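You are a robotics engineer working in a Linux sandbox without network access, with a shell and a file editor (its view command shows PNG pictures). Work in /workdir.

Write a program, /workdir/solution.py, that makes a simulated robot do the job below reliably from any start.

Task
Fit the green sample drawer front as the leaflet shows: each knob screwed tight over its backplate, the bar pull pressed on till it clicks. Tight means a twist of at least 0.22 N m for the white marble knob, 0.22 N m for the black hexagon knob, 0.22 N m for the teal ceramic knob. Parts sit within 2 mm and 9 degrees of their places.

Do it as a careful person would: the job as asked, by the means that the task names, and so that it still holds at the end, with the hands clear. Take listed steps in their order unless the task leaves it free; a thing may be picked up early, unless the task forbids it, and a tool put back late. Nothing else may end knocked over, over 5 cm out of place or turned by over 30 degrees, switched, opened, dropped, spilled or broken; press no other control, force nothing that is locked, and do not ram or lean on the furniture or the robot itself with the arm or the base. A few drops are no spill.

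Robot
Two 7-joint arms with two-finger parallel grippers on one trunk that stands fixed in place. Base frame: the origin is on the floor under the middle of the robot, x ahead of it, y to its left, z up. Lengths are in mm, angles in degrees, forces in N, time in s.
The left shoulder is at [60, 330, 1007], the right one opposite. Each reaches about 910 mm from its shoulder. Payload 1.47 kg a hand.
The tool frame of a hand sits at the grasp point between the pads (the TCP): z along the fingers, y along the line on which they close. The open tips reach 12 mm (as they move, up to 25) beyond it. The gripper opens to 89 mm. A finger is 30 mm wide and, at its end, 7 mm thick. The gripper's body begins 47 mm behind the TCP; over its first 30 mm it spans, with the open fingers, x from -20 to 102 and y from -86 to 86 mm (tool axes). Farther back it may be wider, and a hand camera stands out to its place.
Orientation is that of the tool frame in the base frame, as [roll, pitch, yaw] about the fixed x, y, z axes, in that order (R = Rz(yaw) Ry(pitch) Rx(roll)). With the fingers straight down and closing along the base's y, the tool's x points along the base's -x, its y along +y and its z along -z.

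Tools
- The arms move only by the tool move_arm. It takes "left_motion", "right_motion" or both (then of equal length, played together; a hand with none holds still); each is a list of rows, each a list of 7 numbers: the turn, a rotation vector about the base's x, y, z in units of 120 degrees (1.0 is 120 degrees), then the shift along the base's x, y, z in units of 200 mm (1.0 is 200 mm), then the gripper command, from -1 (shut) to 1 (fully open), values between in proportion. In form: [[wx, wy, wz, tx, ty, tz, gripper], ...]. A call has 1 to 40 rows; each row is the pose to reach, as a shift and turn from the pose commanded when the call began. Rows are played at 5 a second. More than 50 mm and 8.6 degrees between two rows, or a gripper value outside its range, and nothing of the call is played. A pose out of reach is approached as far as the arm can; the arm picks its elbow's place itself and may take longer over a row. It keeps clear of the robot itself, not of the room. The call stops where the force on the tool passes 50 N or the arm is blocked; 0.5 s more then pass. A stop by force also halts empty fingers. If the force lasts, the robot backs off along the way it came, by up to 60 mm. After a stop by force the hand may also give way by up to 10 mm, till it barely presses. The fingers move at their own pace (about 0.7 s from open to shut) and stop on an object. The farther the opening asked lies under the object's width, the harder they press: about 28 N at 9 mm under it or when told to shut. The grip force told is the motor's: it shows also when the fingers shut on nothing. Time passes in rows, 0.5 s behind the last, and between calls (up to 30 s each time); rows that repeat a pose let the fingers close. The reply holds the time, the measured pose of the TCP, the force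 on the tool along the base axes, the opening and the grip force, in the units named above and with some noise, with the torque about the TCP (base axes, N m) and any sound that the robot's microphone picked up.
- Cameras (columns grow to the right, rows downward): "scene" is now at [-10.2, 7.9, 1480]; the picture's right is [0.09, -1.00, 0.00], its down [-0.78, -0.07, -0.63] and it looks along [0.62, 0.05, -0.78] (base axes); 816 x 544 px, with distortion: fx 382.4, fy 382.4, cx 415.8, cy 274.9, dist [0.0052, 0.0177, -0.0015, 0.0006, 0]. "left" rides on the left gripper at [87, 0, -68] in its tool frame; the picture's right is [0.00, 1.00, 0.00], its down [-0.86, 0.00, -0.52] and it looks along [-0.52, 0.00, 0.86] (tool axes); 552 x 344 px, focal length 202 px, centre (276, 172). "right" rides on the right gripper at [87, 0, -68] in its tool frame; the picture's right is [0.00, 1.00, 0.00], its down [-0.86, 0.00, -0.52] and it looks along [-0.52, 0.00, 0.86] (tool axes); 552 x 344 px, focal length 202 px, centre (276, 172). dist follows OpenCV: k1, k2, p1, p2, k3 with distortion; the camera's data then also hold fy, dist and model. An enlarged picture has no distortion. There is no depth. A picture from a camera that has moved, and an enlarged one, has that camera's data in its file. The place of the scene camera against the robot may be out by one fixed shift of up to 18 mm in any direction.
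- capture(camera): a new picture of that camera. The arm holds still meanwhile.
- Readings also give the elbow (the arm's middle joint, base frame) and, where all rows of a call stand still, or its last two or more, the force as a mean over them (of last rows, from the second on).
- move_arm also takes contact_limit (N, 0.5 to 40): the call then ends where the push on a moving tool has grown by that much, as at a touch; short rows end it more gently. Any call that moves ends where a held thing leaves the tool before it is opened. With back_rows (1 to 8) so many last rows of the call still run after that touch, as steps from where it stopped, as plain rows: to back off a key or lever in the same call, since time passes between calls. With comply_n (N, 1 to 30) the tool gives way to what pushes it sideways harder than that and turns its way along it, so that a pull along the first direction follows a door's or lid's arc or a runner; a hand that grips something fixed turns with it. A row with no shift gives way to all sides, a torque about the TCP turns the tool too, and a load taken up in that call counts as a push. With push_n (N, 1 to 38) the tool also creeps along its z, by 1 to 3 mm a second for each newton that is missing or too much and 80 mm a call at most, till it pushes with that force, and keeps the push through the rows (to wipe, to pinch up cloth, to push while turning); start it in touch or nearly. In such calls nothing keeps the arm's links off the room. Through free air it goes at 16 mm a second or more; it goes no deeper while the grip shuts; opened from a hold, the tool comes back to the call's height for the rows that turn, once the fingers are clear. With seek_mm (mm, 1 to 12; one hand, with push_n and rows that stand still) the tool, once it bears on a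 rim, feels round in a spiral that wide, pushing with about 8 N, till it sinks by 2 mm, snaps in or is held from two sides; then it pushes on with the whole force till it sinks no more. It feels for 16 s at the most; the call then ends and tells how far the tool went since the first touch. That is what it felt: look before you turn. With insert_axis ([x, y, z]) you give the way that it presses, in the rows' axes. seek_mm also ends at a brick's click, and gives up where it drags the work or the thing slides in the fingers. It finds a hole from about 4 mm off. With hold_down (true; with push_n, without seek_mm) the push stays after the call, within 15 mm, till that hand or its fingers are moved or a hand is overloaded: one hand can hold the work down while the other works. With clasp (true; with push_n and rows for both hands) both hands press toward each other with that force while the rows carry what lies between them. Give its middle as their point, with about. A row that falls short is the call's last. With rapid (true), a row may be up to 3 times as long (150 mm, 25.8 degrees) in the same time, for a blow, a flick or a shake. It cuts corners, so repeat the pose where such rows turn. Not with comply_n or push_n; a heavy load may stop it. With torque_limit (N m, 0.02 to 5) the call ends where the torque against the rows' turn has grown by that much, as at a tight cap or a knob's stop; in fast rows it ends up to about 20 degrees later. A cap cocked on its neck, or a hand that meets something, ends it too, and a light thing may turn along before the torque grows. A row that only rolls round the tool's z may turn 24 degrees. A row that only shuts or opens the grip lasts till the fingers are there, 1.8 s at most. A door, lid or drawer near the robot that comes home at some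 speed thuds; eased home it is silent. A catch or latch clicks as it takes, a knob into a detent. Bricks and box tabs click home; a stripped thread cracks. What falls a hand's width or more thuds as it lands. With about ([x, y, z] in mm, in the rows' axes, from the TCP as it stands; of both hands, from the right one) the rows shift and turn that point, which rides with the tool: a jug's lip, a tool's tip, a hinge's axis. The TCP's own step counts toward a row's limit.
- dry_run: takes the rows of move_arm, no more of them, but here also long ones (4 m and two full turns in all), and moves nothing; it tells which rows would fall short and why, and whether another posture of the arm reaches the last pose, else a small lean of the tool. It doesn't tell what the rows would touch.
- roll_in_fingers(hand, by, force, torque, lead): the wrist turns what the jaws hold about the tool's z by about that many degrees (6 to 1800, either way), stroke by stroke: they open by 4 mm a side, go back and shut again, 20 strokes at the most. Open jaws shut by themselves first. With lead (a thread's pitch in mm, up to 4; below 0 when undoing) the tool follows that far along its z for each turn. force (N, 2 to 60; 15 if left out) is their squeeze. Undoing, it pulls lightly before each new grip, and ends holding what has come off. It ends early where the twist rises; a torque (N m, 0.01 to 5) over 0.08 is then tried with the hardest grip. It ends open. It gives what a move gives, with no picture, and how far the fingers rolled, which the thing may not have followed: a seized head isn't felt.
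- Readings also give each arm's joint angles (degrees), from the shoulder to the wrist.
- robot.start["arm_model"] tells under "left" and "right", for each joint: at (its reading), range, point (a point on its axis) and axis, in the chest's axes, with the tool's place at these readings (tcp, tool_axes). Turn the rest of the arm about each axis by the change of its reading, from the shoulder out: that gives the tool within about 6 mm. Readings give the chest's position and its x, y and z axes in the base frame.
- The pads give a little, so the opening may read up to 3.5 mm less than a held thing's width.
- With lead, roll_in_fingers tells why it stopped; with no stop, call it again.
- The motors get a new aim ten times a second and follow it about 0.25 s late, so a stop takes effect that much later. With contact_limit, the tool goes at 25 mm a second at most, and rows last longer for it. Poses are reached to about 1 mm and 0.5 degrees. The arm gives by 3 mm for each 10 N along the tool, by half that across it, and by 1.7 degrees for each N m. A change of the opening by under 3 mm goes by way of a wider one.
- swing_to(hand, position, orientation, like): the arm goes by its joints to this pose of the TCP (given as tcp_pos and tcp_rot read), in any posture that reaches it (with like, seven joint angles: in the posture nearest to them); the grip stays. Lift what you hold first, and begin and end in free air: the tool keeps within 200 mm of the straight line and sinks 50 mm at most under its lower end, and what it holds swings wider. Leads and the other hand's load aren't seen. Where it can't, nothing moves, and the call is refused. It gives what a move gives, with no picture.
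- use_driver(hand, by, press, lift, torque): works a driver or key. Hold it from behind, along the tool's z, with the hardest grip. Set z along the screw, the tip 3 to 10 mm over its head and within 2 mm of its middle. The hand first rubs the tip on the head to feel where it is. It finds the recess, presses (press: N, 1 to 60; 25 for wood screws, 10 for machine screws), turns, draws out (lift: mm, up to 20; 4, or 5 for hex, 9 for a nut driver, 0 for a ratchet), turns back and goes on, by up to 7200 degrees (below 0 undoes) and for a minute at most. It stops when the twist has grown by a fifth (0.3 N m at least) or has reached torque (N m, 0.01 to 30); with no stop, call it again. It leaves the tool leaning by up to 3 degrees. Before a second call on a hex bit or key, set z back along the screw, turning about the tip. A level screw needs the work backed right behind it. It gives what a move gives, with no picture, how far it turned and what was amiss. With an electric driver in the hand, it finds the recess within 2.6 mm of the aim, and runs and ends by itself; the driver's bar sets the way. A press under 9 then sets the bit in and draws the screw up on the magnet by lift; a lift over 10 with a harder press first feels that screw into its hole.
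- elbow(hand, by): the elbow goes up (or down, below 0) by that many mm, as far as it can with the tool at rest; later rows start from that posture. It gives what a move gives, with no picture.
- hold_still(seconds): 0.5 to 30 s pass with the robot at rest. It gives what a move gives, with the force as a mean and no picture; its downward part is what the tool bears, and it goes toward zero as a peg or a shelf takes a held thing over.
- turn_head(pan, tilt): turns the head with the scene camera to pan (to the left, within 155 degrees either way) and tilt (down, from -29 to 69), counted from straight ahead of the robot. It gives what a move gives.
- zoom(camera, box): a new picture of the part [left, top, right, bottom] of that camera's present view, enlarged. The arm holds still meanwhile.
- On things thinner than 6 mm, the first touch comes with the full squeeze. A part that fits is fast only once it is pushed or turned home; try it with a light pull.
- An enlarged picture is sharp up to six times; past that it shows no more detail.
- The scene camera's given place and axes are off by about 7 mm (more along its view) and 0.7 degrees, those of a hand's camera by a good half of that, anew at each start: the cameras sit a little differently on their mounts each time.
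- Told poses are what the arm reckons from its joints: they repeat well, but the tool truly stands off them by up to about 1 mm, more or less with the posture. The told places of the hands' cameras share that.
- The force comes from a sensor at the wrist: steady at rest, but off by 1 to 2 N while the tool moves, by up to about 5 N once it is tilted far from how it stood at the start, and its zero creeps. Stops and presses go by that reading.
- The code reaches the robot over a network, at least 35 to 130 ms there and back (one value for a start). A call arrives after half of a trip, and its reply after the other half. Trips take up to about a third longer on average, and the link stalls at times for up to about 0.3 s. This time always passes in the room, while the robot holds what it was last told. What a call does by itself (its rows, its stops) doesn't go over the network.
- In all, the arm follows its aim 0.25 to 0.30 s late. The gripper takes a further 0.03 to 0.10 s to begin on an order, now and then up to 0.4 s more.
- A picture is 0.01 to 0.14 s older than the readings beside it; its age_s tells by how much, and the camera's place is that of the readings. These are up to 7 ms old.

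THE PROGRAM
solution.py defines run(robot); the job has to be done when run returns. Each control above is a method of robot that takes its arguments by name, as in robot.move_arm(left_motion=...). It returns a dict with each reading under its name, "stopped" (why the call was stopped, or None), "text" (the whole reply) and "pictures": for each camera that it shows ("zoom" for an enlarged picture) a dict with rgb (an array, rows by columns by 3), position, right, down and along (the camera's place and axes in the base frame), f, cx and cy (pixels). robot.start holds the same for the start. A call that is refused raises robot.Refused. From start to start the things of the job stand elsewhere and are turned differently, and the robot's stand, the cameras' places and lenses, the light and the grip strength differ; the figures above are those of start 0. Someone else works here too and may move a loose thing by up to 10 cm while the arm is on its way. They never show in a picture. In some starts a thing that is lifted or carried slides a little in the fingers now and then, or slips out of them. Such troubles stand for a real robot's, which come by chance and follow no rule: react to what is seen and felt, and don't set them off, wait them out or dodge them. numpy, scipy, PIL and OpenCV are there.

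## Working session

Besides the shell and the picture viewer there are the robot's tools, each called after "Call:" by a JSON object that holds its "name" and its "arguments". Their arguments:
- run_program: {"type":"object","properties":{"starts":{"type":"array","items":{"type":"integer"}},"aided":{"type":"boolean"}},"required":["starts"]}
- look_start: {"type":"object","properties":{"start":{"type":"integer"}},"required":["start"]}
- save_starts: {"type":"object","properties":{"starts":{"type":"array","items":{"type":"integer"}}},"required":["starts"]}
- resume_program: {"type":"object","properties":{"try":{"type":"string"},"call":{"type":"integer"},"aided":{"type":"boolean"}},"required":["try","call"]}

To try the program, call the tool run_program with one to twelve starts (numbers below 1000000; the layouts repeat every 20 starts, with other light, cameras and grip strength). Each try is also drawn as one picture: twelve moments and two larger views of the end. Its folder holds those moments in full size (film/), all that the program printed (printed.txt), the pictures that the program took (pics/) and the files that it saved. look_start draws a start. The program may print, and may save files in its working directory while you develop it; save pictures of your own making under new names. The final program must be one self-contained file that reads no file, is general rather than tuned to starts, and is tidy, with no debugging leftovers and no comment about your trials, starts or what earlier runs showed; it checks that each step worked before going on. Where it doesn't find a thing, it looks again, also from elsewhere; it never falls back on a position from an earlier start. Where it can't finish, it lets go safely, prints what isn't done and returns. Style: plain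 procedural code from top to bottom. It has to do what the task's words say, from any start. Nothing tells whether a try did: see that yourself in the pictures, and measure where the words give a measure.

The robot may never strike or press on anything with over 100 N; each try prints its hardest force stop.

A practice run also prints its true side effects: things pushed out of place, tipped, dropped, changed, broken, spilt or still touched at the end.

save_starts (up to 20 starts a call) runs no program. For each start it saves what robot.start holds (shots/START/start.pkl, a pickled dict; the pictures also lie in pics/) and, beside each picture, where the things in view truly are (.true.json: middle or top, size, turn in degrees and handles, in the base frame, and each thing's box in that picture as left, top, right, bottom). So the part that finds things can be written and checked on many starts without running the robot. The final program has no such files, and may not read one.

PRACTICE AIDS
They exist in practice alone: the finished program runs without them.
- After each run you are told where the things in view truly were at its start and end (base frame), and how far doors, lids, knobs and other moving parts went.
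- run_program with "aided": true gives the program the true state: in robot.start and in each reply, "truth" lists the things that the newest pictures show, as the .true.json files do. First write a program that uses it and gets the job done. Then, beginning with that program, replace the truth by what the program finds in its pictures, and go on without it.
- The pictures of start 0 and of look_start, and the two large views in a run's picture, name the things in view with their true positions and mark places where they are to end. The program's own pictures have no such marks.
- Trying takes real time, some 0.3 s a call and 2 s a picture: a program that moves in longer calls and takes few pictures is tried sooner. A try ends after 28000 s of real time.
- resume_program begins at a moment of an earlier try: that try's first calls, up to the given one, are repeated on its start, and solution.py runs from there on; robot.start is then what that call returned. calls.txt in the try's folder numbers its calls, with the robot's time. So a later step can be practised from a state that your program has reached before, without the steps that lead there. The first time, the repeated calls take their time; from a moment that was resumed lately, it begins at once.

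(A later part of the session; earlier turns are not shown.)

```bash
cd /workdir; f() { cut -c1-170 runs/022_start$1/printed.txt | grep -v '^ *$' | grep -v '^   follow\|close_on True\|roll 840\|move_arm  None\|calibrate\|set_down\|left the tool\|swing_home\|look_in_hand\|put_down False\|insert True\|insert False'; }; f 29; echo; echo; f 31
```

```text
[  93 12.8] survey 0.91 lf [828. 236.] -10 rack True rou [660 353 755] t0 | ste [655 496 755] t1 | cop [660 426 755] t1 | whi [ 753 -238  740] t0 | bla [ 751 -331  739] t
[ 113  0.5] look_at round  left 0.97 [659.1 355.2 753.7] err [-0.9  2.2 -1.3] tilt 0.1/0 yaw 0.1
[ 113  0.6] make_plan left goal=seat lean 0 w 52 cost 2.5 place [643.9 212.7 785.9] yaw 45 tilt 0
[ 137  0.1] in_seat round  True 0.97 off [-0.4  0.6 -0. ] tilt 0.2 yaw 0.7; err [-0.3  2.5 -1.3] tilt 0.2/0 yaw 0.7
Fitted: round brass backplate
[ 140  0.8] look_at steppe left 0.92 [654.  497.3 754. ] err [-1.   2.3 -1. ] tilt 0.2/0 yaw 0.3
[ 140  0.1] make_plan left goal=seat lean 0 w 40 cost 0.2 place [648.2 101.9 787.4] yaw 0 tilt 0
[ 166  0.3] in_seat steppe True 0.93 off [-0.1  0.8 -0.3] tilt 0.6 yaw 0.1; err [ 0.1  2.7 -1.6] tilt 0.6/0 yaw 0.1
Fitted: stepped nickel backplate
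[ 170  0.3] look_at copper left 0.96 [658.7 427.1 753.5] err [-1.3  2.1 -1.6] tilt 0.3/0 yaw 0.1
[ 170  0.2] make_plan left goal=seat lean 0 w 50 cost 0.7 place [648.3 -13.1 786.2] yaw 0 tilt 0
[ 195  0.1] in_seat copper True 0.93 off [ 0.1  0.6 -0.4] tilt 0.2 yaw 0.0; err [ 0.4  2.5 -1.8] tilt 0.2/0 yaw 0.1
Fitted: copper octagon backplate
[ 209  0.4] look_at white  right 0.94 [ 753.3 -237.2  739.9] err [ 0.3  0.8 -0.1] tilt 0.1/0 yaw 0.0
[ 209  2.2] make_plan right goal=spot lean -5 w 34 cost 1.4 place [569.8  99.8 801. ] yaw 40 tilt 5
[ 232  0.1] put_down True [571.2 100.9 763.5]
[ 244  0.6] look_at white  left 0.95 [570.7 102.5 764.2] err [1.  2.4 0.2] tilt 1.3/0 yaw 0.0
[ 244  1.0] make_plan left goal=seat lean 0 w 34 cost 0.1 place [648.1 216.9 805.2] yaw -19 tilt 0
[ 256  0.1] in_seat round  None 0.49 off [-0.4  0.6 -0. ] tilt 0.2 yaw 0.7; err [-0.3  2.5 -1.3] tilt 0.2/0 yaw 0.7
   roll 603.0 the twist at the wrist rose to the torque asked for [646.7, 216.5, 804.0] None
[ 459  0.0] in_seat white  True 0.89 off [ 0.3 -0.8  0.6] tilt 0.7 yaw 0.0; err [-0.5  2.  -0.7] tilt 0.7/0 yaw 0.0
Fitted: white marble knob
[ 469  0.4] look_at black  right 0.88 [ 750.4 -330.   739.3] err [ 0.4  0.9 -0.7] tilt 0.4/0 yaw -0.4
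[ 469  1.0] make_plan right goal=spot lean -5 w 32 cost 0.9 place [569.8  99.8 801.1] yaw 40 tilt 5
[ 492  0.1] put_down True [570.8 100.7 763.9]
[ 503  0.7] look_at black  left 0.84 [570.1 101.9 763.9] err [ 0.   1.9 -0.1] tilt 0.2/0 yaw -0.2
[ 503  0.8] make_plan left goal=seat lean 0 w 32 cost 0.2 place [648.2 101.9 805.3] yaw -4 tilt 0
[ 515  0.3] in_seat steppe False 0.57 off [ 1.1 -0.5  2.5] tilt 0.4 yaw -0.2; err [0.3 1.5 1.2] tilt 0.4/0 yaw -0.1
[ 525  0.1] put_down True [570.9 100.1 764.7]
[ 529  3.0] look_at steppe left 0.87 [648.9 101.8 763.9] err [-0.1  1.8 -0.1] tilt 0.6/0 yaw -0.1
[ 529  0.1] make_plan left goal=seat lean 0 w 40 cost 0.2 place [648.2 101.9 787.4] yaw 0 tilt 0
[ 552  0.3] in_seat steppe True 0.94 off [-0.1 -1.9  1.9] tilt 0.2 yaw 0.1; err [0.3 1.7 0.6] tilt 0.2/0 yaw -0.1
Fitted: stepped nickel backplate
[ 555  0.6] look_at black  left 0.87 [571.2 101.  763.9] err [ 0.1  2.1 -0.1] tilt 0.3/0 yaw 0.4
[ 555  0.8] make_plan left goal=seat lean 0 w 32 cost 0.5 place [648.3 103.6 805.3] yaw -4 tilt 0
[ 567  0.3] in_seat steppe False 0.56 off [ 0.2 -1.6  2.3] tilt 0.6 yaw -0.0; err [0.5 1.9 1. ] tilt 0.6/0 yaw -0.2
[ 576  0.1] put_down True [571.4 102.2 764.5]
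[ 580  3.0] look_at steppe left 0.88 [648.1 102.  764.3] err [0.1 2.  0.3] tilt 0.5/0 yaw -0.1
[ 580  0.1] make_plan left goal=seat lean 0 w 40 cost 0.2 place [648.3 103.6 787.4] yaw -0 tilt 0
   ! move_arm stopped in row 5 (left hand): it sank and bears again, or is held from two sides; the commanded pose is now the measured one None {'push_n': 8, 'seek_mm': 4
   ! move_arm stopped in row 5 (left hand): it sank and bears again, or is held from two sides; the commanded pose is now the measured one None {'push_n': 8, 'seek_mm': 4
[ 621  0.3] in_seat steppe True 0.94 off [ 0.  -2.9  2. ] tilt 0.4 yaw 0.0; err [0.8 1.4 0.7] tilt 0.4/0 yaw -0.1
Fitted: stepped nickel backplate
[ 624  0.5] look_at black  left 0.83 [571.2 103.5 763.9] err [ 0.1  2.5 -0.1] tilt 0.2/0 yaw -0.2
[ 624  0.8] make_plan left goal=seat lean 0 w 32 cost 0.5 place [647.8 105.3 805.3] yaw -4 tilt 0
[ 636  0.2] in_seat steppe False 0.57 off [ 0.2 -2.8  2.3] tilt 0.2 yaw -0.0; err [0.9 1.5 1. ] tilt 0.2/0 yaw -0.2
[ 645  0.1] put_down True [570.3 104.2 764.4]
[ 648  2.6] look_at steppe left 0.87 [647.5 102.7 764. ] err [ 0.5  1.7 -0. ] tilt 0.8/0 yaw -0.0
[ 648  0.1] make_plan left goal=seat lean 0 w 40 cost 0.2 place [647.8 105.3 787.4] yaw -0 tilt 0
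   ! move_arm stopped in row 5 (left hand): it sank and bears again, or is held from two sides; the commanded pose is now the measured one None {'push_n': 8, 'seek_mm': 4
   ! move_arm stopped in row 5 (left hand): it sank and bears again, or is held from two sides; the commanded pose is now the measured one None {'push_n': 8, 'seek_mm': 4
[ 690  0.3] in_seat steppe True 0.94 off [ 0.7 -2.2  1.8] tilt 0.2 yaw 0.2; err [0.5 2.  0.5] tilt 0.2/0 yaw 0.1
Fitted: stepped nickel backplate
[ 693  0.6] look_at black  left 0.82 [570.4 105.6 764. ] err [0.3 1.7 0. ] tilt 0.3/0 yaw 0.0
[ 693  0.9] make_plan left goal=seat lean 0 w 32 cost 0.5 place [647.8 105.3 805.3] yaw -4 tilt 0
[ 705  0.3] in_seat steppe False 0.59 off [ 1.  -2.3  2.3] tilt 0.2 yaw 0.2; err [0.7 2.  1. ] tilt 0.2/0 yaw 0.1
[ 715  0.1] put_down True [570.8 103.8 764.5]
[ 718  3.0] look_at steppe left 0.87 [648.4 103.3 764.2] err [0.4 2.3 0.2] tilt 0.6/0 yaw 0.1
[ 718  0.1] make_plan left goal=seat lean 0 w 40 cost 0.2 place [647.8 105.3 787.4] yaw -0 tilt 0
   ! move_arm stopped in row 5 (left hand): it sank and bears again, or is held from two sides; the commanded pose is now the measured one None {'push_n': 8, 'seek_mm': 4
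[ 750  0.3] in_seat steppe True 0.94 off [-0.3 -3.1  1.8] tilt 0.1 yaw -0.0; err [0.5 2.2 0.5] tilt 0.1/0 yaw -0.2
Fitted: stepped nickel backplate
[ 753  0.6] look_at black  left 0.80 [570.8 104.8 763.9] err [ 0.7  1.8 -0.1] tilt 0.3/0 yaw 0.3
[ 753  0.9] make_plan left goal=seat lean 0 w 32 cost 0.5 place [647.8 105.3 805.3] yaw -4 tilt 0
[ 765  0.3] in_seat steppe False 0.58 off [ 0.2 -3.1  2.2] tilt 0.8 yaw -0.0; err [0.9 2.2 0.9] tilt 0.8/0 yaw -0.2
[ 774  0.1] put_down True [570.2 103.9 764.7]
[ 778  2.8] look_at steppe left 0.87 [647.2 102.2 763.9] err [ 0.3  2.2 -0.1] tilt 0.8/0 yaw -0.1
[ 778  0.1] make_plan left goal=seat lean 0 w 40 cost 0.2 place [647.8 105.3 787.4] yaw -0 tilt 0
   ! move_arm stopped in row 5 (left hand): it sank and bears again, or is held from two sides; the commanded pose is now the measured one None {'push_n': 8, 'seek_mm': 4
   ! move_arm stopped in row 5 (left hand): it sank and bears again, or is held from two sides; the commanded pose is now the measured one None {'push_n': 8, 'seek_mm': 4
[ 827  0.3] in_seat steppe True 0.94 off [-0.6 -2.1  1.9] tilt 0.2 yaw -0.2; err [0.2 2.2 0.6] tilt 0.2/0 yaw -0.4
Fitted: stepped nickel backplate
[ 830  0.6] look_at black  left 0.78 [570.1 105.  763.9] err [ 0.   2.1 -0.1] tilt 0.3/0 yaw -0.2
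[ 830  0.8] make_plan left goal=seat lean 0 w 32 cost 0.5 place [647.8 105.3 805.3] yaw -4 tilt 0
[ 842  0.3] in_seat steppe False 0.57 off [-0.3 -2.1  2.3] tilt 0.2 yaw -0.3; err [0.4 2.2 1. ] tilt 0.2/0 yaw -0.4
[ 851  0.1] put_down True [570.1 103.5 764.4]
[ 856  2.8] look_at steppe left 0.86 [646.8 103.7 763.9] err [-0.2  2.7 -0.1] tilt 0.8/0 yaw -0.3
[ 856  0.1] make_plan left goal=seat lean 0 w 40 cost 0.2 place [647.8 105.3 787.4] yaw -0 tilt 0
   ! move_arm stopped in row 5 (left hand): it sank and bears again, or is held from two sides; the commanded pose is now the measured one None {'push_n': 8, 'seek_mm': 4
   ! move_arm stopped in row 5 (left hand): it sank and bears again, or is held from two sides; the commanded pose is now the measured one None {'push_n': 8, 'seek_mm': 4
[ 896  0.3] in_seat steppe True 0.94 off [-0.4 -2.1  1.8] tilt 0.1 yaw 0.1; err [0.4 2.2 0.5] tilt 0.1/0 yaw -0.1
Fitted: stepped nickel backplate
[ 898  0.6] look_at black  left 0.84 [570.6 105.  763.9] err [ 0.5  2.  -0.1] tilt 0.3/0 yaw 0.7
[ 898  0.8] make_plan left goal=seat lean 0 w 32 cost 0.5 place [647.8 105.3 805.3] yaw -4 tilt 0
[ 910  0.3] in_seat steppe False 0.55 off [ 0.1 -2.2  2.4] tilt 0.9 yaw 0.1; err [0.9 2.1 1.1] tilt 0.9/0 yaw -0.1
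[ 920  0.1] put_down True [570.9 104.2 764.7]
[ 923  2.8] look_at steppe left 0.87 [647.2 103.3 764.3] err [0.2 2.3 0.3] tilt 0.7/0 yaw 0.0
[ 923  0.1] make_plan left goal=seat lean 0 w 40 cost 0.2 place [647.8 105.3 787.4] yaw -0 tilt 0
   ! move_arm stopped in row 5 (left hand): it sank and bears again, or is held from two sides; the commanded pose is now the measured one None {'push_n': 8, 'seek_mm': 4
   ! move_arm stopped in row 5 (left hand): it sank and bears again, or is held from two sides; the commanded pose is now the measured one None {'push_n': 8, 'seek_mm': 4
[ 963  0.4] in_seat steppe True 0.93 off [ 0.  -3.2  1.9] tilt 0.2 yaw -0.3; err [0.3 2.1 0.6] tilt 0.2/0 yaw -0.2
Fitted: stepped nickel backplate
[ 966  0.7] look_at black  left 0.81 [570.7 105.2 763.9] err [ 0.7  2.3 -0.1] tilt 0.2/0 yaw 0.4
[ 966  0.9] make_plan left goal=seat lean 0 w 32 cost 0.5 place [647.2 106.3 805.3] yaw -4 tilt 0
[ 979  0.3] in_seat steppe True 0.60 off [ 0.4 -3.   2.2] tilt 0.4 yaw -0.2; err [0.6 2.3 0.9] tilt 0.4/0 yaw -0.2
   ! move_arm stopped in row 5 (left hand): it sank and bears again, or is held from two sides; the commanded pose is now the measured one None {'push_n': 8, 'seek_mm': 4
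   roll 435.0 the twist at the wrist rose to the torque asked for [647.9, 101.7, 806.2] None
[1173  0.1] in_seat black  True 0.98 off [ 0.3 -2.   1.8] tilt 0.1 yaw -2.7; err [0.7 1.4 0.5] tilt 0.1/0 yaw 0.3
Fitted: black hexagon knob
[1186  0.4] look_at teal c right 0.95 [769.8 -51.1 739.3] err [ 0.7  0.9 -0.7] tilt 0.0/0 yaw 0.0
[1186  1.2] make_plan right goal=spot lean -15 w 34.5 cost 4.2 place [586.8 -19.5 800.5] yaw 40 tilt 15
[1197  0.0] close_on False right w 34.5 open 52.6 miss [-0.3 -0.3 -0.3]
[1198  0.1] take False
[1205  3.1] survey 0.9 lf [828. 237.] -10 rack True tea [821 -29 740] t0 | bar [ 568 -213  739] t1
[1216  0.6] look_at teal c right 0.99 [821.  -28.7 739. ] err [ 1.   0.3 -1. ] tilt 0.0/0 yaw 0.0
[1216  1.3] make_plan right goal=spot lean -35 w 34.5 cost 14.5 place [579.3 -25.8 794.8] yaw 40 tilt 35
[1237  0.1] put_down True [590.6 -16.8 764.6]
[1242  0.5] look_at teal c right 0.93 [591.1 -16.4 765.4] err [1.2 1.4 1.4] tilt 0.7/0 yaw 0.0
[1242  1.0] make_plan right goal=seat lean 0 w 34.5 cost 0.2 place [648.2 -12.  806. ] yaw 26 tilt 0
[1253  0.1] in_seat copper True 0.56 off [-0.4 -1.8 -0.2] tilt 0.1 yaw -0.1; err [ 0.8  0.2 -0.7] tilt 0.1/0 yaw -0.2
   roll 436.0 the twist at the wrist rose to the torque asked for [647.8, -14.1, 806.9] None
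[1431  0.0] in_seat teal c True 0.72 off [0.7 0.2 1.2] tilt 0.2 yaw 0.0; err [0.5 0.7 0.8] tilt 0.2/0 yaw 0.0
Fitted: teal ceramic knob
[1434  0.8] look_at bar pu right 0.90 [ 567.8 -213.1  739. ] err [ 0.9  0.  -1. ] tilt 0.4/0 yaw 0.2
[1434  0.2] make_plan right goal=seat lean 0 w 14 cost 3.2 place [567.  101.6 809.8] yaw 90 tilt 0
   ! move_arm stopped in row 11 (right hand): the force on the tool changed by as much as was asked; the commanded pose now lies on the row's li snap {'contact_limit': 6}
[1467  0.0] press_home True
[1469  0.2] in_seat bar pu True 0.94 off [0.1 0.2 1.4] tilt 0.8 yaw -0.0; err [0.1 0.6 1. ] tilt 0.8/0 yaw -0.1
Fitted: bar pull
END 7 1475.0


[  94 11.5] survey 0.88 lf [898.  81.] 8 rack True rou [708 253 755] t0 | ste [711 402 755] t0 | cop [709 324 755] t0 | whi [ 808 -353  740] t0 | bla [ 628 -294  740] t0 
[ 112  0.4] look_at round  left 0.97 [709.2 253.2 753.3] err [-0.8  0.2 -1.7] tilt 0.3/0 yaw -0.6
[ 112  0.6] make_plan left goal=seat lean 0 w 52 cost 2.5 place [693.3 112.  786.3] yaw 30 tilt 0
[ 159  0.1] in_seat round  True 0.96 off [-0.2  1.4 -0.2] tilt 0.2 yaw -0.9; err [-0.7  0.4 -1.1] tilt 0.2/0 yaw 0.2
Fitted: round brass backplate
[ 163  0.8] look_at steppe left 0.90 [711.9 401.  754.4] err [-0.1  0.  -0.6] tilt 0.1/0 yaw -0.3
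[ 163  0.1] make_plan left goal=seat lean 0 w 40 cost 4.2 place [698.6   0.  787.7] yaw 0 tilt 0
[ 175  0.0] travel FAILED left at [707.6 272.5 811.1] for [698.7   0.1 811. ] open 0.0
[ 183 13.5] survey 0.88 lf [898.  81.] 8 rack True ste [884 166 761] t179 | whi [ 809 -353  740] t0 | bla [ 629 -294  740] t0 | tea [ 775 -246  740] t0 | bar [ 508 -279  
[ 204 14.6] look_at steppe None 0.47 [883.7 166.1 761. ] err [ 173.7 -186.9    2.5] tilt 179.5/22 yaw -86.8
[ 225 15.2] survey 0.88 lf [898.  81.] 8 rack True ste [886 153 755] t0 | whi [ 808 -353  740] t0 | bla [ 629 -294  740] t0 | tea [ 775 -246  740] t0 | bar [ 508 -279  74
[ 245 16.1] look_at steppe None 0.66 [885.9 153.4 755.1] err [ 175.9 -199.6    1.6] tilt 0.2/22 yaw 77.3
[ 267 15.8] survey 0.88 lf [898.  81.] 8 rack True whi [ 808 -353  740] t0 | bla [ 629 -294  740] t0 | tea [ 775 -246  740] t0 | bar [ 508 -279  740] t1
[ 327 19.2] sweep stepped nickel backplate [711.3 349.5 744.8]
[ 333  5.4] look_at steppe left 0.83 [709.3 352.7 752.6] err [-0.7  0.6 -1.1] tilt 21.9/22 yaw 0.0
[ 333  0.1] make_plan left goal=seat lean 0 w 76 cost 11.6 place [698.6   0.  780.3] yaw -90 tilt 0
[ 367 13.7] survey 0.88 lf [898.  81.] 8 rack True ste [884 169 761] t180 | cop [709 327 755] t0 | whi [ 809 -353  740] t0 | bla [ 629 -294  740] t0 | tea [ 775 -246  740
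[ 389 14.6] look_at steppe None 0.68 [884.  168.8 761.1] err [113.9 170.8   0.6] tilt 179.8/24 yaw -71.4
[ 410 14.7] survey 0.88 lf [898.  81.] 8 rack True ste [886 156 754] t0 | cop [709 327 755] t0 | whi [ 809 -353  740] t0 | bla [ 629 -294  740] t0 | tea [ 775 -246  740] 
[ 430 14.2] look_at steppe None 0.53 [885.7 156.3 754.1] err [115.8 158.3  -1.4] tilt 0.2/24 yaw -68.0
[ 449 14.6] survey 0.88 lf [898.  81.] 8 rack True cop [709 327 755] t0 | whi [ 809 -353  740] t0 | bla [ 629 -294  740] t0 | tea [ 775 -246  740] t0 | bar [ 508 -279  74
[ 535 26.6] sweep stepped nickel backplate [768.1   2.3 741.6]
[ 552  7.2] look_at steppe left 0.88 [769.4  -1.7 753.5] err [ 0.4  0.3 -2.2] tilt 23.8/24 yaw 0.4
[ 566  0.3] make_plan right goal=spot lean -45 w 40 cost 18.7 place [614.4 114.8 790.2] yaw 40 tilt 45
[ 572  0.8] look_at steppe right 0.89 [769.5  -2.5 754.5] err [ 0.5 -0.5 -1.2] tilt 23.7/24 yaw 0.4
[ 572  0.2] make_plan right goal=spot lean -45 w 40 cost 18.8 place [614.4 114.8 790.2] yaw 40 tilt 45
[ 592  0.1] put_down True [620.  120.2 763.6]
[ 602  0.7] look_at steppe left 0.88 [620.1 120.7 763.5] err [ 0.1  0.7 -0.5] tilt 0.2/0 yaw 0.0
[ 602  0.1] make_plan left goal=seat lean 0 w 40 cost 5.3 place [698.6   0.  787.7] yaw 0 tilt 0
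[ 613  0.1] travel FAILED left at [630.5 101.  811.2] for [698.2  -0.  811.5] open 0.0
[ 622  4.7] survey 0.88 lf [898.  81.] 8 rack True ste [621 120 764] t0 | cop [709 327 755] t0 | whi [ 809 -353  740] t0 | bla [ 629 -294  740] t0 | tea [ 775 -246  739] 
[ 633  0.7] look_at steppe left 0.88 [621.  120.4 763.4] err [ 0.   0.4 -0.6] tilt 0.1/0 yaw 0.2
[ 633  0.1] make_plan left goal=seat lean 0 w 40 cost 5.3 place [698.6   0.  787.7] yaw 0 tilt 0
[ 645  0.0] travel FAILED left at [672.   40.1 811.9] for [698.7  -0.  811.6] open 0.0
[ 655  8.1] survey 0.88 lf [898.  81.] 8 rack True ste [632 100 764] t1 | cop [709 327 755] t0 | whi [ 809 -353  740] t0 | bla [ 629 -294  740] t0 | tea [ 775 -246  739] 
[ 670  0.5] look_at steppe left 0.87 [632.6 101.2 763.3] err [-0.4  0.2 -0.7] tilt 0.1/0 yaw -0.4
[ 670  0.1] make_plan left goal=seat lean 0 w 40 cost 5.2 place [698.6   0.  787.7] yaw 0 tilt 0
[ 694  0.3] in_seat steppe True 0.93 off [-0.  -0.4 -0.2] tilt 0.4 yaw -0.6; err [-0.6  0.7 -1.1] tilt 0.4/0 yaw 0.5
Fitted: stepped nickel backplate
[ 699  0.3] look_at copper left 0.96 [709.3 328.2 754. ] err [-0.7  0.2 -1.1] tilt 0.3/0 yaw 0.6
[ 699  0.4] make_plan left goal=spot lean 0 w 50 cost 0.9 place [619.7   0.4 787.1] yaw -40 tilt 0
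[ 717  0.1] put_down True [620.2   0.2 763.5]
[ 721  0.3] look_at copper left 0.92 [620.  -0. 763.] err [ 0.   1.  -1.1] tilt 0.0/0 yaw 0.0
[ 727  0.3] make_plan right goal=seat lean 0 w 50 cost 1.8 place [ 698.2 -114.5  787.1] yaw 0 tilt 0
[ 734  0.3] look_at copper right 0.97 [619.8  -1.2 763.3] err [-0.2 -0.2 -0.8] tilt 0.1/0 yaw -0.1
[ 734  0.2] make_plan right goal=seat lean 0 w 50 cost 1.8 place [ 698.2 -114.5  787.1] yaw 0 tilt 0
[ 758  0.1] in_seat copper True 0.98 off [ 0.3 -0.7 -0.3] tilt 0.3 yaw -0.0; err [-0.5 -0.3 -0.8] tilt 0.3/0 yaw 0.0
Fitted: copper octagon backplate
[ 763  0.4] look_at white  right 0.94 [ 808.2 -352.2  739.8] err [ 0.2 -0.2 -0.2] tilt 0.1/0 yaw 0.0
[ 763  1.2] make_plan right goal=spot lean -15 w 34 cost 3.2 place [616.5 117.8 800.5] yaw 40 tilt 15
[ 788  0.1] put_down True [619.3 120.2 763.6]
[ 799  0.7] look_at white  left 0.93 [620.5 119.8 764.1] err [ 0.5 -0.2  0.1] tilt 0.2/0 yaw 0.0
[ 799  1.1] make_plan left goal=seat lean 0 w 34 cost 0.3 place [698.2 116.1 805.6] yaw -19 tilt 0
[ 811  0.1] in_seat round  None 0.43 off [ 0.1  0.3 -0.2] tilt 0.2 yaw -1.0; err [-0.7  0.4 -1.1] tilt 0.2/0 yaw 0.2
   roll 438.0 the twist at the wrist rose to the torque asked for [698.1, 116.6, 807.4] None
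[ 986  0.0] in_seat white  True 0.81 off [-0.7  0.1  0.6] tilt 0.6 yaw 0.0; err [-0.3  0.2 -0.3] tilt 0.6/0 yaw 0.0
Fitted: white marble knob
[ 998  0.5] look_at black  right 0.92 [ 628.5 -294.2  739.4] err [ 0.5 -0.2 -0.6] tilt 0.0/0 yaw 0.3
[ 998  0.8] make_plan right goal=seat lean 0 w 32 cost 4.4 place [698.1   0.5 806.2] yaw -4 tilt 0
[1012  0.3] in_seat steppe True 0.54 off [ 0.4 -0.9  0.2] tilt 0.2 yaw -0.4; err [ 0.5 -0.4 -0.2] tilt 0.2/0 yaw -0.3
   roll 423.0 the twist at the wrist rose to the torque asked for [697.1, -0.4, 805.7] None
[1186  0.1] in_seat black  True 0.98 off [-0.1 -0.3  0.1] tilt 0.0 yaw -0.7; err [ 0.4 -0.8 -0.3] tilt 0.0/0 yaw 0.3
Fitted: black hexagon knob
[1190  0.4] look_at teal c right 0.97 [ 775.3 -246.1  739.3] err [ 0.3 -1.1 -0.7] tilt 0.1/0 yaw 0.0
[1190  1.0] make_plan right goal=seat lean 0 w 34.5 cost 4.6 place [ 697.5 -115.6  806. ] yaw 11 tilt 0
[1204  0.1] in_seat copper True 0.57 off [-0.  -0.6 -0.3] tilt 0.1 yaw -0.0; err [-0.6 -0.2 -0.8] tilt 0.1/0 yaw -0.0
   roll 428.0 the twist at the wrist rose to the torque asked for [697.4, -115.5, 806.2] None
[1379  0.0] in_seat teal c True 0.74 off [ 0.2 -0.2  1.1] tilt 0.2 yaw 0.0; err [0.8 0.3 0.7] tilt 0.2/0 yaw 0.0
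Fitted: teal ceramic knob
[1382  1.0] look_at bar pu right 0.91 [ 508.1 -278.9  739.3] err [ 0.1 -0.8 -0.7] tilt 0.4/0 yaw 0.5
[1382  0.2] make_plan right goal=seat lean 0 w 14 cost 2.2 place [616.5  -0.6 809.8] yaw 90 tilt 0
   ! move_arm  snap {'push_n': 15}
[1415  0.0] press_home True
[1416  0.2] in_seat bar pu True 0.95 off [0.1 0.4 0.8] tilt 0.5 yaw -0.1; err [-0.5  0.7  0.4] tilt 0.5/0 yaw -0.1
Fitted: bar pull
END 7 1422.1
```

```bash
cd /workdir; grep -n "" runs/022_start29/detail.txt | awk -F: '{l=$0; sub(/^[0-9]+:/,"",l); print l}' | awk '/^\[ 140/{p=1} /^\[ 170/{p=0} p' | cut -c1-230; echo ...; awk '/^\[ 503/{p=1} /^\[ 567/{p=0} p' runs/022_start29/detail.txt | cut -c1-230
```

```text
[ 140  0.8] look_at steppe left 0.92 [654.  497.3 754. ] err [-1.   2.3 -1. ] tilt 0.2/0 yaw 0.3
[ 140  0.1] make_plan left goal=seat lean 0 w 40 cost 0.2 place [648.2 101.9 787.4] yaw 0 tilt 0
      . 142.6 move l E[ 263  395 1215] J[-19  36   4  88  -3  56  16] {'left_motion': 3} pos [655.1, 495.5, 844.1] rot [-179.8, -0.1, 30.0] F [0.0, -0.1, 0.0] open 53.8  
      . 143.9 move l E[ 270  405 1204] J[-21  38   7  89  -6  52   1] {'left_motion': 3} pos [653.9, 496.8, 809.5] rot [-179.9, 0.1, 13.3] F [0.1, -0.3, 0.3] open 53.4  
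      . 144.8 move l E[ 277  407 1196] J[-21  41   7  90  -6  50   1] {'left_motion': 1} pos [654.5, 497.2, 788.7] rot [-179.9, 0.1, 13.4] F [0.5, 0.1, -0.1] open 53.4  
      . 146.0 move l E[ 280  408 1192] J[-21  41   7  90  -6  49   1] {'left_motion': 3, 'contact_limit': 5} pos [653.8, 497.3, 778.9] rot [-179.8, 0.1, 13.4] F [0.3, -0.4, 0.5] open 53.4  
      . 147.6 move l E[ 280  408 1192] J[-21  41   7  90  -6  49   1] {'left_motion': 3} pos [653.8, 497.2, 779.0] rot [-179.8, 0.1, 13.4] F [0.3, -0.4, 0.4] open 40.2  
[ 148  0.0] close_on True left w 40 open 40.2 miss [-0.3 -0.   0.4]
      . 148.7 move l E[ 270  404 1204] J[-21  38   7  89  -6  53   1] {'left_motion': 2} pos [653.6, 497.2, 811.2] rot [-179.8, 0.2, 13.4] F [0.2, 0.0, -0.4] open 40.2  
      . 153.7 move l E[ 287  275 1192] J[ 10  42  14  85 -12  55  28] {'left_motion': 22} pos [648.9, 102.9, 812.0] rot [-179.8, -0.1, 0.2] F [0.1, 0.1, -0.9] open 40.2  
      . 154.4 move l E[ 286  276 1193] J[ 10  42  14  85 -11  54  28] {'left_motion': 1} pos [647.7, 100.9, 810.9] rot [179.6, -0.2, 0.2] F [0.2, 0.0, -0.8] open 40.2  
   follow [-0.1  0.2] 0.01 err [-0.3  2.1] 0.06
[ 154  0.1] look_in_hand None 0.95 [ -0.2  -0.  -25.2] err [-0.4  1.7 -1.3] tilt 0.5/1 yaw 0.1
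      . 155.4 move l E[ 287  275 1191] J[ 11  42  14  85 -12  54  28] {'left_motion': 1} pos [647.9, 102.3, 806.8] rot [-179.8, -0.2, 0.1] F [0.1, 0.1, -0.7] open 40.2  
      . 159.3 move l E[ 293  273 1183] J[ 11  44  14  85 -12  52  28] {'left_motion': 15, 'contact_limit': 6} pos [648.2, 101.8, 787.7] rot [-179.8, -0.1, 0.2] F [-0.2, -0.2, 0.6] open 40.2 stopped in row 15 (left hand): the force
      . 160.9 move l E[ 293  272 1182] J[ 11  44  14  85 -12  53  28] {'left_motion': 5, 'push_n': 5} pos [648.3, 101.7, 787.6] rot [-179.7, 0.0, 0.2] F [-1.8, 0.8, 5.0] open 40.2  
   ! move_arm  None {'push_n': 5}
[ 161  0.2] insert True foot -0.3 open 40.2
      . 162.7 move l E[ 293  273 1183] J[ 11  44  14  85 -12  52  28] {'left_motion': 3} pos [648.2, 101.8, 787.7] rot [-179.8, -0.1, 0.1] F [-0.3, 0.2, 0.5] open 53.8  
      . 164.1 move l E[ 279  276 1202] J[ 11  39  14  84 -11  58  28] {'left_motion': 4} pos [648.2, 102.2, 840.9] rot [-179.8, -0.1, 0.2] F [-0.2, 0.2, -0.3] open 54.2  
      . 165.7 move l E[ 279  276 1201] J[ 11  39  14  84 -11  58  28] {'left_motion': 3} pos [648.1, 102.1, 840.5] rot [-179.8, -0.1, 0.2] F [0.1, 0.3, -0.2] open 88.9  
   follow [-0.   0.4] 0.03 err [-0.2  2.3] 0.08
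[ 166  0.3] in_seat steppe True 0.93 off [-0.1  0.8 -0.3] tilt 0.6 yaw 0.1; err [ 0.1  2.7 -1.6] tilt 0.6/0 yaw 0.1
      . 168.7 move l E[ 262  380 1220] J[-16  34   9  91  -6  55  -6] {'left_motion': 9} pos [660.0, 425.1, 839.8] rot [180.0, -0.1, -0.1] F [0.0, -0.3, 0.3] open 88.9  
      . 169.5 move l E[ 262  380 1220] J[-16  34   9  91  -6  55  -6] {'left_motion': 1} pos [661.0, 426.8, 840.8] rot [-179.9, -0.1, -0.1] F [-0.1, 0.0, 0.7] open 88.9  
...
[ 503  0.7] look_at black  left 0.84 [570.1 101.9 763.9] err [ 0.   1.9 -0.1] tilt 0.2/0 yaw -0.2
[ 503  0.8] make_plan left goal=seat lean 0 w 32 cost 0.2 place [648.2 101.9 805.3] yaw -4 tilt 0
      . 506.4 move l E[ 168  157 1224] J[-110  -37  124  102   35   60  -29] {'left_motion': 3} pos [571.3, 100.4, 860.5] rot [-180.0, -0.2, -30.4] F [0.2, 0.5, 0.0] open 49.9  
      . 507.5 move l E[ 171  145 1212] J[-109  -40  124  104   39   58  -21] {'left_motion': 2} pos [569.7, 101.5, 833.4] rot [-180.0, -0.1, -19.9] F [0.3, -0.1, 0.2] open 49.9  
      . 508.3 move l E[ 173  143 1210] J[-110  -41  125  104   40   57  -22] {'left_motion': 1} pos [570.0, 102.7, 826.7] rot [180.0, -0.1, -20.4] F [0.2, 0.1, -0.7] open 49.9  
      . 510.3 move l E[ 180  139 1202] J[-112  -42  128  104   41   54  -22] {'left_motion': 7, 'contact_limit': 5} pos [569.6, 101.3, 801.7] rot [180.0, -0.1, -19.9] F [0.1, 0.2, -0.1] open 49.9  
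      . 511.9 move l E[ 180  139 1202] J[-112  -42  128  104   41   54  -22] {'left_motion': 3} pos [569.5, 101.3, 801.6] rot [180.0, -0.1, -20.0] F [-0.3, 0.0, -0.1] open 32.0  
[ 512  0.0] close_on True left w 32 open 32.0 miss [-0.4 -0.6  0.1]
      . 512.9 move l E[ 174  144 1210] J[-110  -41  126  104   39   56  -21] {'left_motion': 2} pos [569.5, 100.9, 823.8] rot [180.0, -0.1, -19.9] F [-0.1, 0.4, -1.1] open 32.0  
      . 514.5 move l E[ 234  140 1157] J[-123  -53  127   82   44   66   -6] {'left_motion': 5} pos [648.1, 102.9, 825.4] rot [-180.0, 0.0, -3.9] F [0.0, 0.3, -1.1] open 32.0  
      . 515.3 move l E[ 235  140 1155] J[-123  -54  128   82   44   66   -6] {'left_motion': 1} pos [648.5, 101.5, 822.5] rot [-180.0, 0.0, -3.9] F [0.1, 0.1, -1.1] open 32.0  
[ 515  0.3] in_seat steppe False 0.57 off [ 1.1 -0.5  2.5] tilt 0.4 yaw -0.2; err [0.3 1.5 1.2] tilt 0.4/0 yaw -0.1
[ 515  0.3] insert False foot 22.1 open 32.0
      . 516.5 move l E[ 234  140 1156] J[-123  -53  127   82   44   67   -6] {'left_motion': 1} pos [648.4, 101.5, 824.7] rot [-180.0, 0.0, -3.9] F [0.3, 0.2, -1.2] open 32.0  
      . 518.5 move l E[ 177  151 1214] J[-112  -39  128  104   37   55  -39] {'left_motion': 7} pos [570.0, 101.2, 823.9] rot [179.9, 0.0, -39.6] F [0.0, -0.1, -1.2] open 32.0  
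      . 519.3 move l E[ 181  148 1209] J[-113  -40  129  104   38   55  -40] {'left_motion': 1} pos [571.3, 100.9, 813.5] rot [179.9, 0.0, -40.1] F [0.1, 0.4, -1.1] open 32.0  
[ 519  0.1] look_in_hand None 0.73 [  0.4  -0.  -37. ] err [0.6 0.6 0.5] tilt 0.1/0 yaw -0.3
      . 520.2 move l E[ 184  149 1208] J[-114  -40  131  104   37   53  -39] {'left_motion': 1} pos [570.5, 100.7, 806.0] rot [-179.7, 0.3, -40.1] F [-0.2, 0.5, -1.2] open 32.0  
      . 522.2 move l E[ 185  148 1207] J[-114  -41  132  104   38   53  -40] {'left_motion': 7, 'contact_limit': 3} pos [570.6, 100.5, 801.7] rot [179.9, -0.1, -39.6] F [0.3, 0.2, -0.2] open 32.0 stopped in row 7 (left hand): the 
      . 523.8 move l E[ 185  148 1207] J[-114  -41  131  104   38   53  -40] {'left_motion': 3} pos [570.6, 100.5, 801.7] rot [179.9, -0.1, -39.6] F [0.2, 0.3, -0.4] open 49.9  
      . 525.2 move l E[ 170  161 1226] J[-111  -36  126  103   34   59  -37] {'left_motion': 4} pos [570.5, 99.7, 857.2] rot [179.9, -0.1, -39.6] F [0.0, 0.4, -0.3] open 49.9  
[ 525  0.1] put_down True [570.9 100.1 764.7]
      . 526.8 move l E[ 170  161 1226] J[-111  -36  126  103   34   59  -37] {'left_motion': 3} pos [570.7, 100.5, 856.5] rot [179.9, -0.1, -39.6] F [0.2, 0.2, -0.6] open 88.9  
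      . 527.9 move l E[ 234  155 1173] J[-126  -49  131   80   38   68  -29] {'left_motion': 2} pos [649.0, 100.9, 853.6] rot [-179.8, 0.3, -30.2] F [0.2, 0.2, 0.2] open 88.9  
      . 528.7 move l E[ 235  156 1174] J[-126  -49  131   80   38   68  -30] {'left_motion': 1} pos [649.7, 102.3, 854.7] rot [179.8, 0.0, -30.2] F [-0.1, 0.2, -0.4] open 88.9  
[ 529  3.0] look_at steppe left 0.87 [648.9 101.8 763.9] err [-0.1  1.8 -0.1] tilt 0.6/0 yaw -0.1
[ 529  0.1] make_plan left goal=seat lean 0 w 40 cost 0.2 place [648.2 101.9 787.4] yaw 0 tilt 0
      . 533.4 move l E[ 233  155 1175] J[-125  -49  131   81   38   67  -30] {'left_motion': 3} pos [649.6, 102.1, 854.9] rot [-180.0, -0.4, -30.2] F [0.1, 0.2, -0.6] open 53.8  
      . 535.2 move l E[ 239  138 1147] J[-124  -55  128   81   45   67   -2] {'left_motion': 6} pos [648.7, 101.9, 810.0] rot [-179.9, 0.8, 0.0] F [0.0, 0.0, 0.0] open 53.8  
      . 536.0 move l E[ 239  136 1144] J[-124  -56  128   82   46   65   -3] {'left_motion': 1} pos [649.3, 101.5, 800.5] rot [-180.0, 0.3, 0.0] F [0.3, 0.2, -0.4] open 53.8  
      . 537.2 move l E[ 243  134 1137] J[-124  -58  129   81   46   65   -3] {'left_motion': 3, 'contact_limit': 5} pos [649.2, 101.9, 787.7] rot [-179.5, 0.8, 0.0] F [-0.1, 0.1, 0.0] open 53.8  
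      . 538.6 move l E[ 242  134 1138] J[-124  -57  129   81   46   65   -3] {'left_motion': 3} pos [649.5, 100.5, 789.5] rot [-179.7, 0.6, -0.1] F [-0.1, -2.3, 2.0] open 40.2  
[ 539  0.0] close_on True left w 40 open 40.2 miss [ 0.4 -1.2  0.9]
      . 539.8 move l E[ 239  139 1149] J[-124  -55  128   81   44   66   -2] {'left_motion': 2} pos [648.5, 102.6, 809.0] rot [-179.6, 0.7, -0.1] F [0.0, 0.3, -1.3] open 40.2  
      . 540.6 move l E[ 237  138 1150] J[-124  -55  128   81   44   66   -2] {'left_motion': 1} pos [649.2, 101.1, 812.1] rot [-179.6, 0.2, -0.1] F [0.1, 0.5, -1.1] open 40.2  
      . 541.4 move l E[ 236  138 1152] J[-123  -54  128   82   45   65   -2] {'left_motion': 1} pos [649.2, 101.7, 811.5] rot [179.9, -0.4, 0.4] F [0.2, 0.0, -1.1] open 40.2  
   follow [ 0.1 -0. ] -0.23 err [-0.1  2.9] -0.18
[ 541  0.0] look_in_hand None 0.95 [ -0.3  -0.  -24.9] err [1.1 0.7 0.6] tilt 0.9/1 yaw 0.4
      . 542.3 move l E[ 239  138 1147] J[-124  -55  128   81   44   66   -2] {'left_motion': 1} pos [648.2, 101.8, 806.8] rot [-179.6, 0.7, -0.1] F [0.0, 0.2, -1.0] open 40.2  
      . 546.1 move l E[ 242  135 1140] J[-124  -57  129   81   46   64   -3] {'left_motion': 15, 'contact_limit': 6} pos [648.6, 100.6, 789.4] rot [-179.7, 0.6, -0.1] F [1.1, -2.0, -0.3] open 40.2 stopped in row 15 (left hand): th
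      . 547.7 move l E[ 242  135 1140] J[-124  -57  129   81   46   64   -3] {'left_motion': 5, 'push_n': 5} pos [648.6, 100.6, 789.4] rot [-179.7, 0.6, -0.1] F [0.3, -2.0, 5.1] open 40.2  
   ! move_arm  None {'push_n': 5}
[ 548  0.1] insert True foot 1.8 open 40.2
      . 549.5 move l E[ 242  135 1140] J[-124  -57  129   81   46   64   -3] {'left_motion': 3} pos [648.7, 100.6, 789.4] rot [-179.7, 0.6, -0.1] F [0.3, -0.1, -0.3] open 53.8  
      . 550.9 move l E[ 233  142 1159] J[-123  -53  126   80   44   70   -2] {'left_motion': 4} pos [648.2, 102.1, 841.2] rot [-179.7, 0.6, -0.1] F [0.2, 0.2, -0.3] open 54.2  
      . 552.5 move l E[ 233  141 1159] J[-123  -53  126   80   44   70   -2] {'left_motion': 3} pos [648.3, 102.1, 840.2] rot [-179.7, 0.6, -0.1] F [0.4, 0.3, -0.2] open 88.9  
   follow [0.1 1.7] -0.23 err [-0.1  4.7] -0.18
[ 552  0.3] in_seat steppe True 0.94 off [-0.1 -1.9  1.9] tilt 0.2 yaw 0.1; err [0.3 1.7 0.6] tilt 0.2/0 yaw -0.1
      . 554.6 move l E[ 167  156 1224] J[-109  -37  124  102   35   60  -29] {'left_motion': 5} pos [570.5, 100.2, 861.4] rot [180.0, -0.1, -30.2] F [0.2, 0.6, 0.2] open 88.9  
      . 555.4 move l E[ 167  155 1223] J[-109  -37  124  102   35   60  -28] {'left_motion': 1} pos [571.1, 100.2, 861.3] rot [179.9, -0.1, -29.6] F [0.3, 0.0, -0.1] open 88.9  
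[ 555  0.6] look_at black  left 0.87 [571.2 101.  763.9] err [ 0.1  2.1 -0.1] tilt 0.3/0 yaw 0.4
[ 555  0.8] make_plan left goal=seat lean 0 w 32 cost 0.5 place [648.3 103.6 805.3] yaw -4 tilt 0
      . 558.4 move l E[ 167  155 1223] J[-109  -37  124  102   35   60  -28] {'left_motion': 3} pos [571.2, 100.3, 861.4] rot [180.0, -0.1, -29.6] F [0.5, 0.4, -0.5] open 49.9  
      . 559.4 move l E[ 175  152 1216] J[-112  -38  127  104   36   57  -39] {'left_motion': 2} pos [570.4, 100.6, 833.3] rot [-180.0, 0.0, -40.0] F [0.6, 0.1, -0.5] open 49.9  
      . 560.2 move l E[ 177  151 1214] J[-112  -39  128  104   37   56  -39] {'left_motion': 1} pos [571.7, 101.6, 827.6] rot [179.9, -0.1, -39.4] F [0.4, 0.4, 0.1] open 49.9  
      . 562.2 move l E[ 181  143 1204] J[-112  -42  130  105   40   53  -41] {'left_motion': 7, 'contact_limit': 5} pos [570.7, 100.6, 801.1] rot [-179.7, -0.3, -39.5] F [0.4, 0.1, -0.1] open 49.9  
      . 563.6 move l E[ 181  143 1204] J[-112  -42  130  105   40   53  -41] {'left_motion': 3} pos [570.8, 100.5, 801.2] rot [-179.7, -0.3, -39.5] F [0.2, -0.1, -0.3] open 32.0  
[ 564  0.0] close_on True left w 32 open 32.0 miss [-0.3 -0.6 -0.3]
      . 564.6 move l E[ 175  148 1212] J[-111  -40  127  104   38   55  -40] {'left_motion': 2} pos [571.2, 101.1, 824.0] rot [-179.7, -0.4, -39.5] F [0.5, 0.3, -1.3] open 32.0  
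      . 566.4 move l E[ 234  139 1155] J[-123  -54  127   82   44   66   -7] {'left_motion': 6} pos [648.5, 103.3, 823.6] rot [-179.8, -0.1, -4.5] F [0.2, 0.3, -1.1] open 32.0  
      . 567.2 move l E[ 234  139 1155] J[-123  -54  127   82   44   66   -6] {'left_motion': 1} pos [648.3, 103.3, 823.1] rot [-179.8, -0.1, -4.0] F [0.3, 0.1, -1.5] open 32.0  
```

```bash
cd /workdir; cat > dev/post.py <<'EOF'
import re,sys,glob,numpy as np
for d in sorted(glob.glob('/workdir/runs/'+sys.argv[1])):
    out=[]; state={}; prev={}
    for l in open(d+'/detail.txt'):
        m=re.match(r'\s+\. (\S+) (\S+) (\w) E\[(.*?)\] J\[(.*?)\].*pos (\[.*?\]) rot (\[.*?\])',l)
        if not m: continue
        t,c,h,E,J,pos,rot=m.groups(); J=np.array(J.split(),int); pos=eval(pos)
        if pos[2]<900:
            s=J[1]<0 and abs(J[2])>70
            if s!=state.get(h,False): out.append('%s@%s %s %s from %s'%(h,t,'FLIP' if s else 'ok',J,prev.get(h)))
            state[h]=s
        if pos[2]>1100: prev[h]=J
    print(d.split('/')[-1]); print('\n'.join('   '+o for o in out))
EOF
python3 dev/post.py '022_*'; grep -h "1120\.\|1119\." runs/022_start2[0-3]/detail.txt | grep -o " [lr] E.*J\[[^]]*\]" | sort | uniq -c | sort -rn | head -30;  awk '/^\[ 459/{p=1} /^\[ 503/{p=0} p' runs/022_start29/detail.txt | grep " l E" | cut -c1-170
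```

```text
022_start20

022_start21
   l@390.1 FLIP [-80 -26 110 130  27  22  12] from [-28 -34   6 122   3  92 -23]
   l@401.7 ok [-149   43  131  166  -16   33  -50] from [-28 -34   6 122   3  92 -23]
   l@412.4 FLIP [-148  -32  148  102   29   27  -15] from [-28 -34   6 122   3  92 -23]
   l@418.1 ok [-158   21  115  145    9   45  -98] from [-28 -34   6 122   3  92 -23]
   l@423.3 FLIP [-145   -6  127  137   37   20  -50] from [-28 -34   6 122   3  92 -23]
   l@473.2 ok [ -6  29  12 102  -8  50  10] from [-19 -34   0 122   0  92 -19]
022_start22

022_start23

022_start24

022_start25

022_start26

022_start27

022_start28

022_start29
   l@502.6 FLIP [-110  -37  124  102   35   60  -28] from [-59 -39  25 121  15  95 -38]
022_start30
   l@531.2 FLIP [-42 -69  79 144  50  62  51] from [-44 -36  16 122   9  93 -30]
   l@547.8 ok [ -72  -26   40  154   52   58 -118] from [-44 -36  16 122   9  93 -30]
   l@553.7 FLIP [-93 -18  89 140  55  23 -48] from [-44 -36  16 122   9  93 -30]
   l@565.0 ok [-96 -22  49 151  59  41 -92] from [-44 -36  16 122   9  93 -30]
   r@588.9 FLIP [-31 -39  87 141  34  32  33] from [-26 -34   4 122   2  92 -22]
   r@620.6 ok [-161   34  128  158   -3   39  -76] from [-26 -34   4 122   2  92 -22]
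   r@630.6 FLIP [-153  -34  143  101   41   31  -33] from [-26 -34   4 122   2  92 -22]
   l@645.9 FLIP [-126  -49  136   87   47   47  -36] from [-60 -39  26 121  16  95 -39]
   l@694.5 ok [ -94  -41   58  152   64   73 -127] from [-58 -39  25 121  15  94 -37]
   l@699.7 FLIP [-98 -54  84 137  84  54 -63] from [-58 -39  25 121  15  94 -37]
   l@711.3 ok [-120  -44   68  149   76   63 -101] from [-58 -39  25 121  15  94 -37]
   l@715.7 FLIP [-139  -46   96  122   80   58  -83] from [-58 -39  25 121  15  94 -37]
   r@767.0 ok [-162   33  130  158    0   39  -78] from [-19 -34   0 122   0  91 -19]
   r@777.7 FLIP [-153  -34  142  101   41   31  -33] from [-19 -34   0 122   0  91 -19]
   l@836.7 ok [-162   32  130  158    0   39  -79] from [-19 -34   0 122   0  92 -19]
   l@846.4 FLIP [-152  -35  141  101   43   31  -34] from [-19 -34   0 122   0  92 -19]
   l@852.1 ok [-170   28  119  155  -13   24  -41] from [-19 -34   0 122   0  92 -19]
   r@905.8 ok [-161   33  129  158   -2   40  -77] from [-19 -34   0 122   0  92 -19]
   r@916.3 FLIP [-154  -34  144  101   41   31  -33] from [-19 -34   0 122   0  92 -19]
   l@945.4 FLIP [-133  -52  120   91   48   66   35] from [-65 -41  28 121  18  96 -41]
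   l@1007.2 ok [-7 34 12 93 -8 53 68] from [-19 -34   0 122   0  92 -19]
   l@1117.2 FLIP [-135  -52  121   90   47   66   36] from [-65 -41  28 121  18  96 -42]
   l@1233.9 ok [-8 34 12 94 -9 53 68] from [-19 -34   0 122   0  92 -20]
   r@1384.4 ok [  4  48  12  75 -16  45  21] from [-19 -34   0 122   0  92 -20]
022_start31
   l@291.6 FLIP [-102  -25  127  121   18   22   17] from [-22 -33   2 122   1  92 -21]
   l@304.0 ok [-151   24  141  158   12   29  -69] from [-22 -33   2 122   1  92 -21]
   l@310.2 FLIP [-140   -8  145  135    7   14    0] from [-22 -33   2 122   1  92 -21]
   l@321.3 ok [-168   27  133  161  -19   17  -18] from [-22 -33   2 122   1  92 -21]
   l@467.3 FLIP [-40 -60  81 146  68  45  -5] from [-55 -37  23 121  13  94 -36]
   l@483.5 ok [ -68  -33   56  152   65   57 -107] from [-55 -37  23 121  13  94 -36]
   l@489.2 FLIP [-95 -42  96 129  72  39 -43] from [-55 -37  23 121  13  94 -36]
   l@500.0 ok [-86 -38  59 156  72  45 -81] from [-55 -37  23 121  13  94 -36]
   l@504.2 FLIP [-129  -32  106  124   68   40  -66] from [-55 -37  23 121  13  94 -36]
   r@527.9 FLIP [-101  -26  126  121   20   22   15] from [-25 -34   4 122   2  92 -22]
   l@550.7 ok [ 12  51  18  72 -17  44   3] from [-19 -34   0 122   0  92 -19]
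   r@570.2 ok [ 12  51  18  71 -17  45   2] from [-19 -34   0 122   0  92 -19]
      2  r E[ -67 -345 1276] J[  1 -35 -14 122  -8  92 -11]
      2  r E[ -62 -322 1278] J[ -7 -34  -8 122  -5  92 -14]
      2  r E[ -61 -323 1279] J[ -7 -34  -8 122  -5  92 -14]
      2  r E[ -58 -312 1280] J[-11 -34  -6 122  -3  92 -16]
      2  r E[ -55 -301 1280] J[-15 -34  -2 122  -2  92 -18]
      2  r E[ -54 -294 1280] J[-18 -34  -1 122  -1  92 -19]
      2  r E[ -53 -296 1280] J[-17 -34  -2 122  -1  92 -19]
      2  r E[ -53 -292 1280] J[-19 -34   0 122   0  92 -19]
      2  r E[ -52 -289 1280] J[-20 -34   0 122   0  92 -20]
      2  r E[ -46 -282 1281] J[-23 -33   2 122   1  92 -21]
      2  l E[ -63  325 1278] J[ -6 -34  -9 122  -5  92 -14]
      2  l E[ -57  305 1280] J[-14 -34  -4 122  -2  92 -17]
      2  l E[ -57  302 1279] J[-15 -34  -3 122  -2  92 -18]
      2  l E[ -54  303 1281] J[-15 -33  -3 122  -2  92 -17]
      2  l E[ -52  292 1280] J[-19 -34   0 122   0  92 -19]
      1  r E[ -66 -345 1276] J[  1 -35 -14 122  -8  92 -11]
      1  r E[ -63 -323 1278] J[ -7 -34  -8 122  -5  92 -14]
      1  r E[ -61 -323 1279] J[ -7 -34  -9 122  -4  92 -14]
      1  r E[ -61 -314 1279] J[-10 -34  -6 122  -3  92 -16]
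      1  r E[ -60 -315 1279] J[-10 -34  -7 122  -3  92 -15]
      1  r E[ -60 -315 1279] J[-10 -34  -6 122  -4  92 -16]
      1  r E[ -58 -314 1280] J[-10 -34  -6 122  -4  92 -15]
      1  r E[ -58 -312 1279] J[-11 -34  -6 122  -3  92 -16]
      1  r E[ -58 -306 1279] J[-14 -34  -4 122  -2  92 -17]
      1  r E[ -57 -306 1280] J[-13 -34  -4 122  -2  92 -17]
      1  r E[ -57 -301 1279] J[-16 -34  -3 122  -1  92 -18]
      1  r E[ -55 -295 1279] J[-17 -34  -2 122  -1  91 -19]
      1  r E[ -53 -292 1280] J[-19 -34  -1 122   0  91 -19]
      1  r E[ -53 -291 1280] J[-19 -34   0 122   0  92 -20]
      1  r E[ -52 -295 1281] J[-18 -33  -1 122   0  92 -19]
      . 460.2 move l E[ 263  386 1218] J[-26  38  48  91 -30  65 -18] {'left_motion': 3} pos [646.6, 216.4, 889.3] rot [-179.8, -0.6, -47.1] F [0.1, 0.0, -0.5] open 88.9 
      . 463.1 move l E[   3  192 1265] J[-59 -39  25 122  16  95 -38] {'left_motion': 11} pos [339.5, 429.8, 1120.6] rot [179.7, -0.2, 0.0] F [0.1, -0.2, -0.1] open 88.9 
      . 463.9 move l E[   5  193 1265] J[-59 -39  25 121  15  95 -38] {'left_motion': 1} pos [340.5, 430.4, 1119.8] rot [-179.7, 0.5, 0.1] F [-0.1, 0.0, -0.3] open 88.9  
      . 502.6 move l E[ 168  157 1224] J[-110  -37  124  102   35   60  -28] {'left_motion': 12} pos [570.7, 100.9, 860.3] rot [180.0, 0.0, -29.8] F [0.1, 0.6, 0.0] open 
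      . 503.4 move l E[ 168  157 1224] J[-110  -37  125  102   35   60  -29] {'left_motion': 1} pos [571.3, 100.3, 859.6] rot [-180.0, -0.2, -30.4] F [-0.3, -0.1, -0.2] o
```

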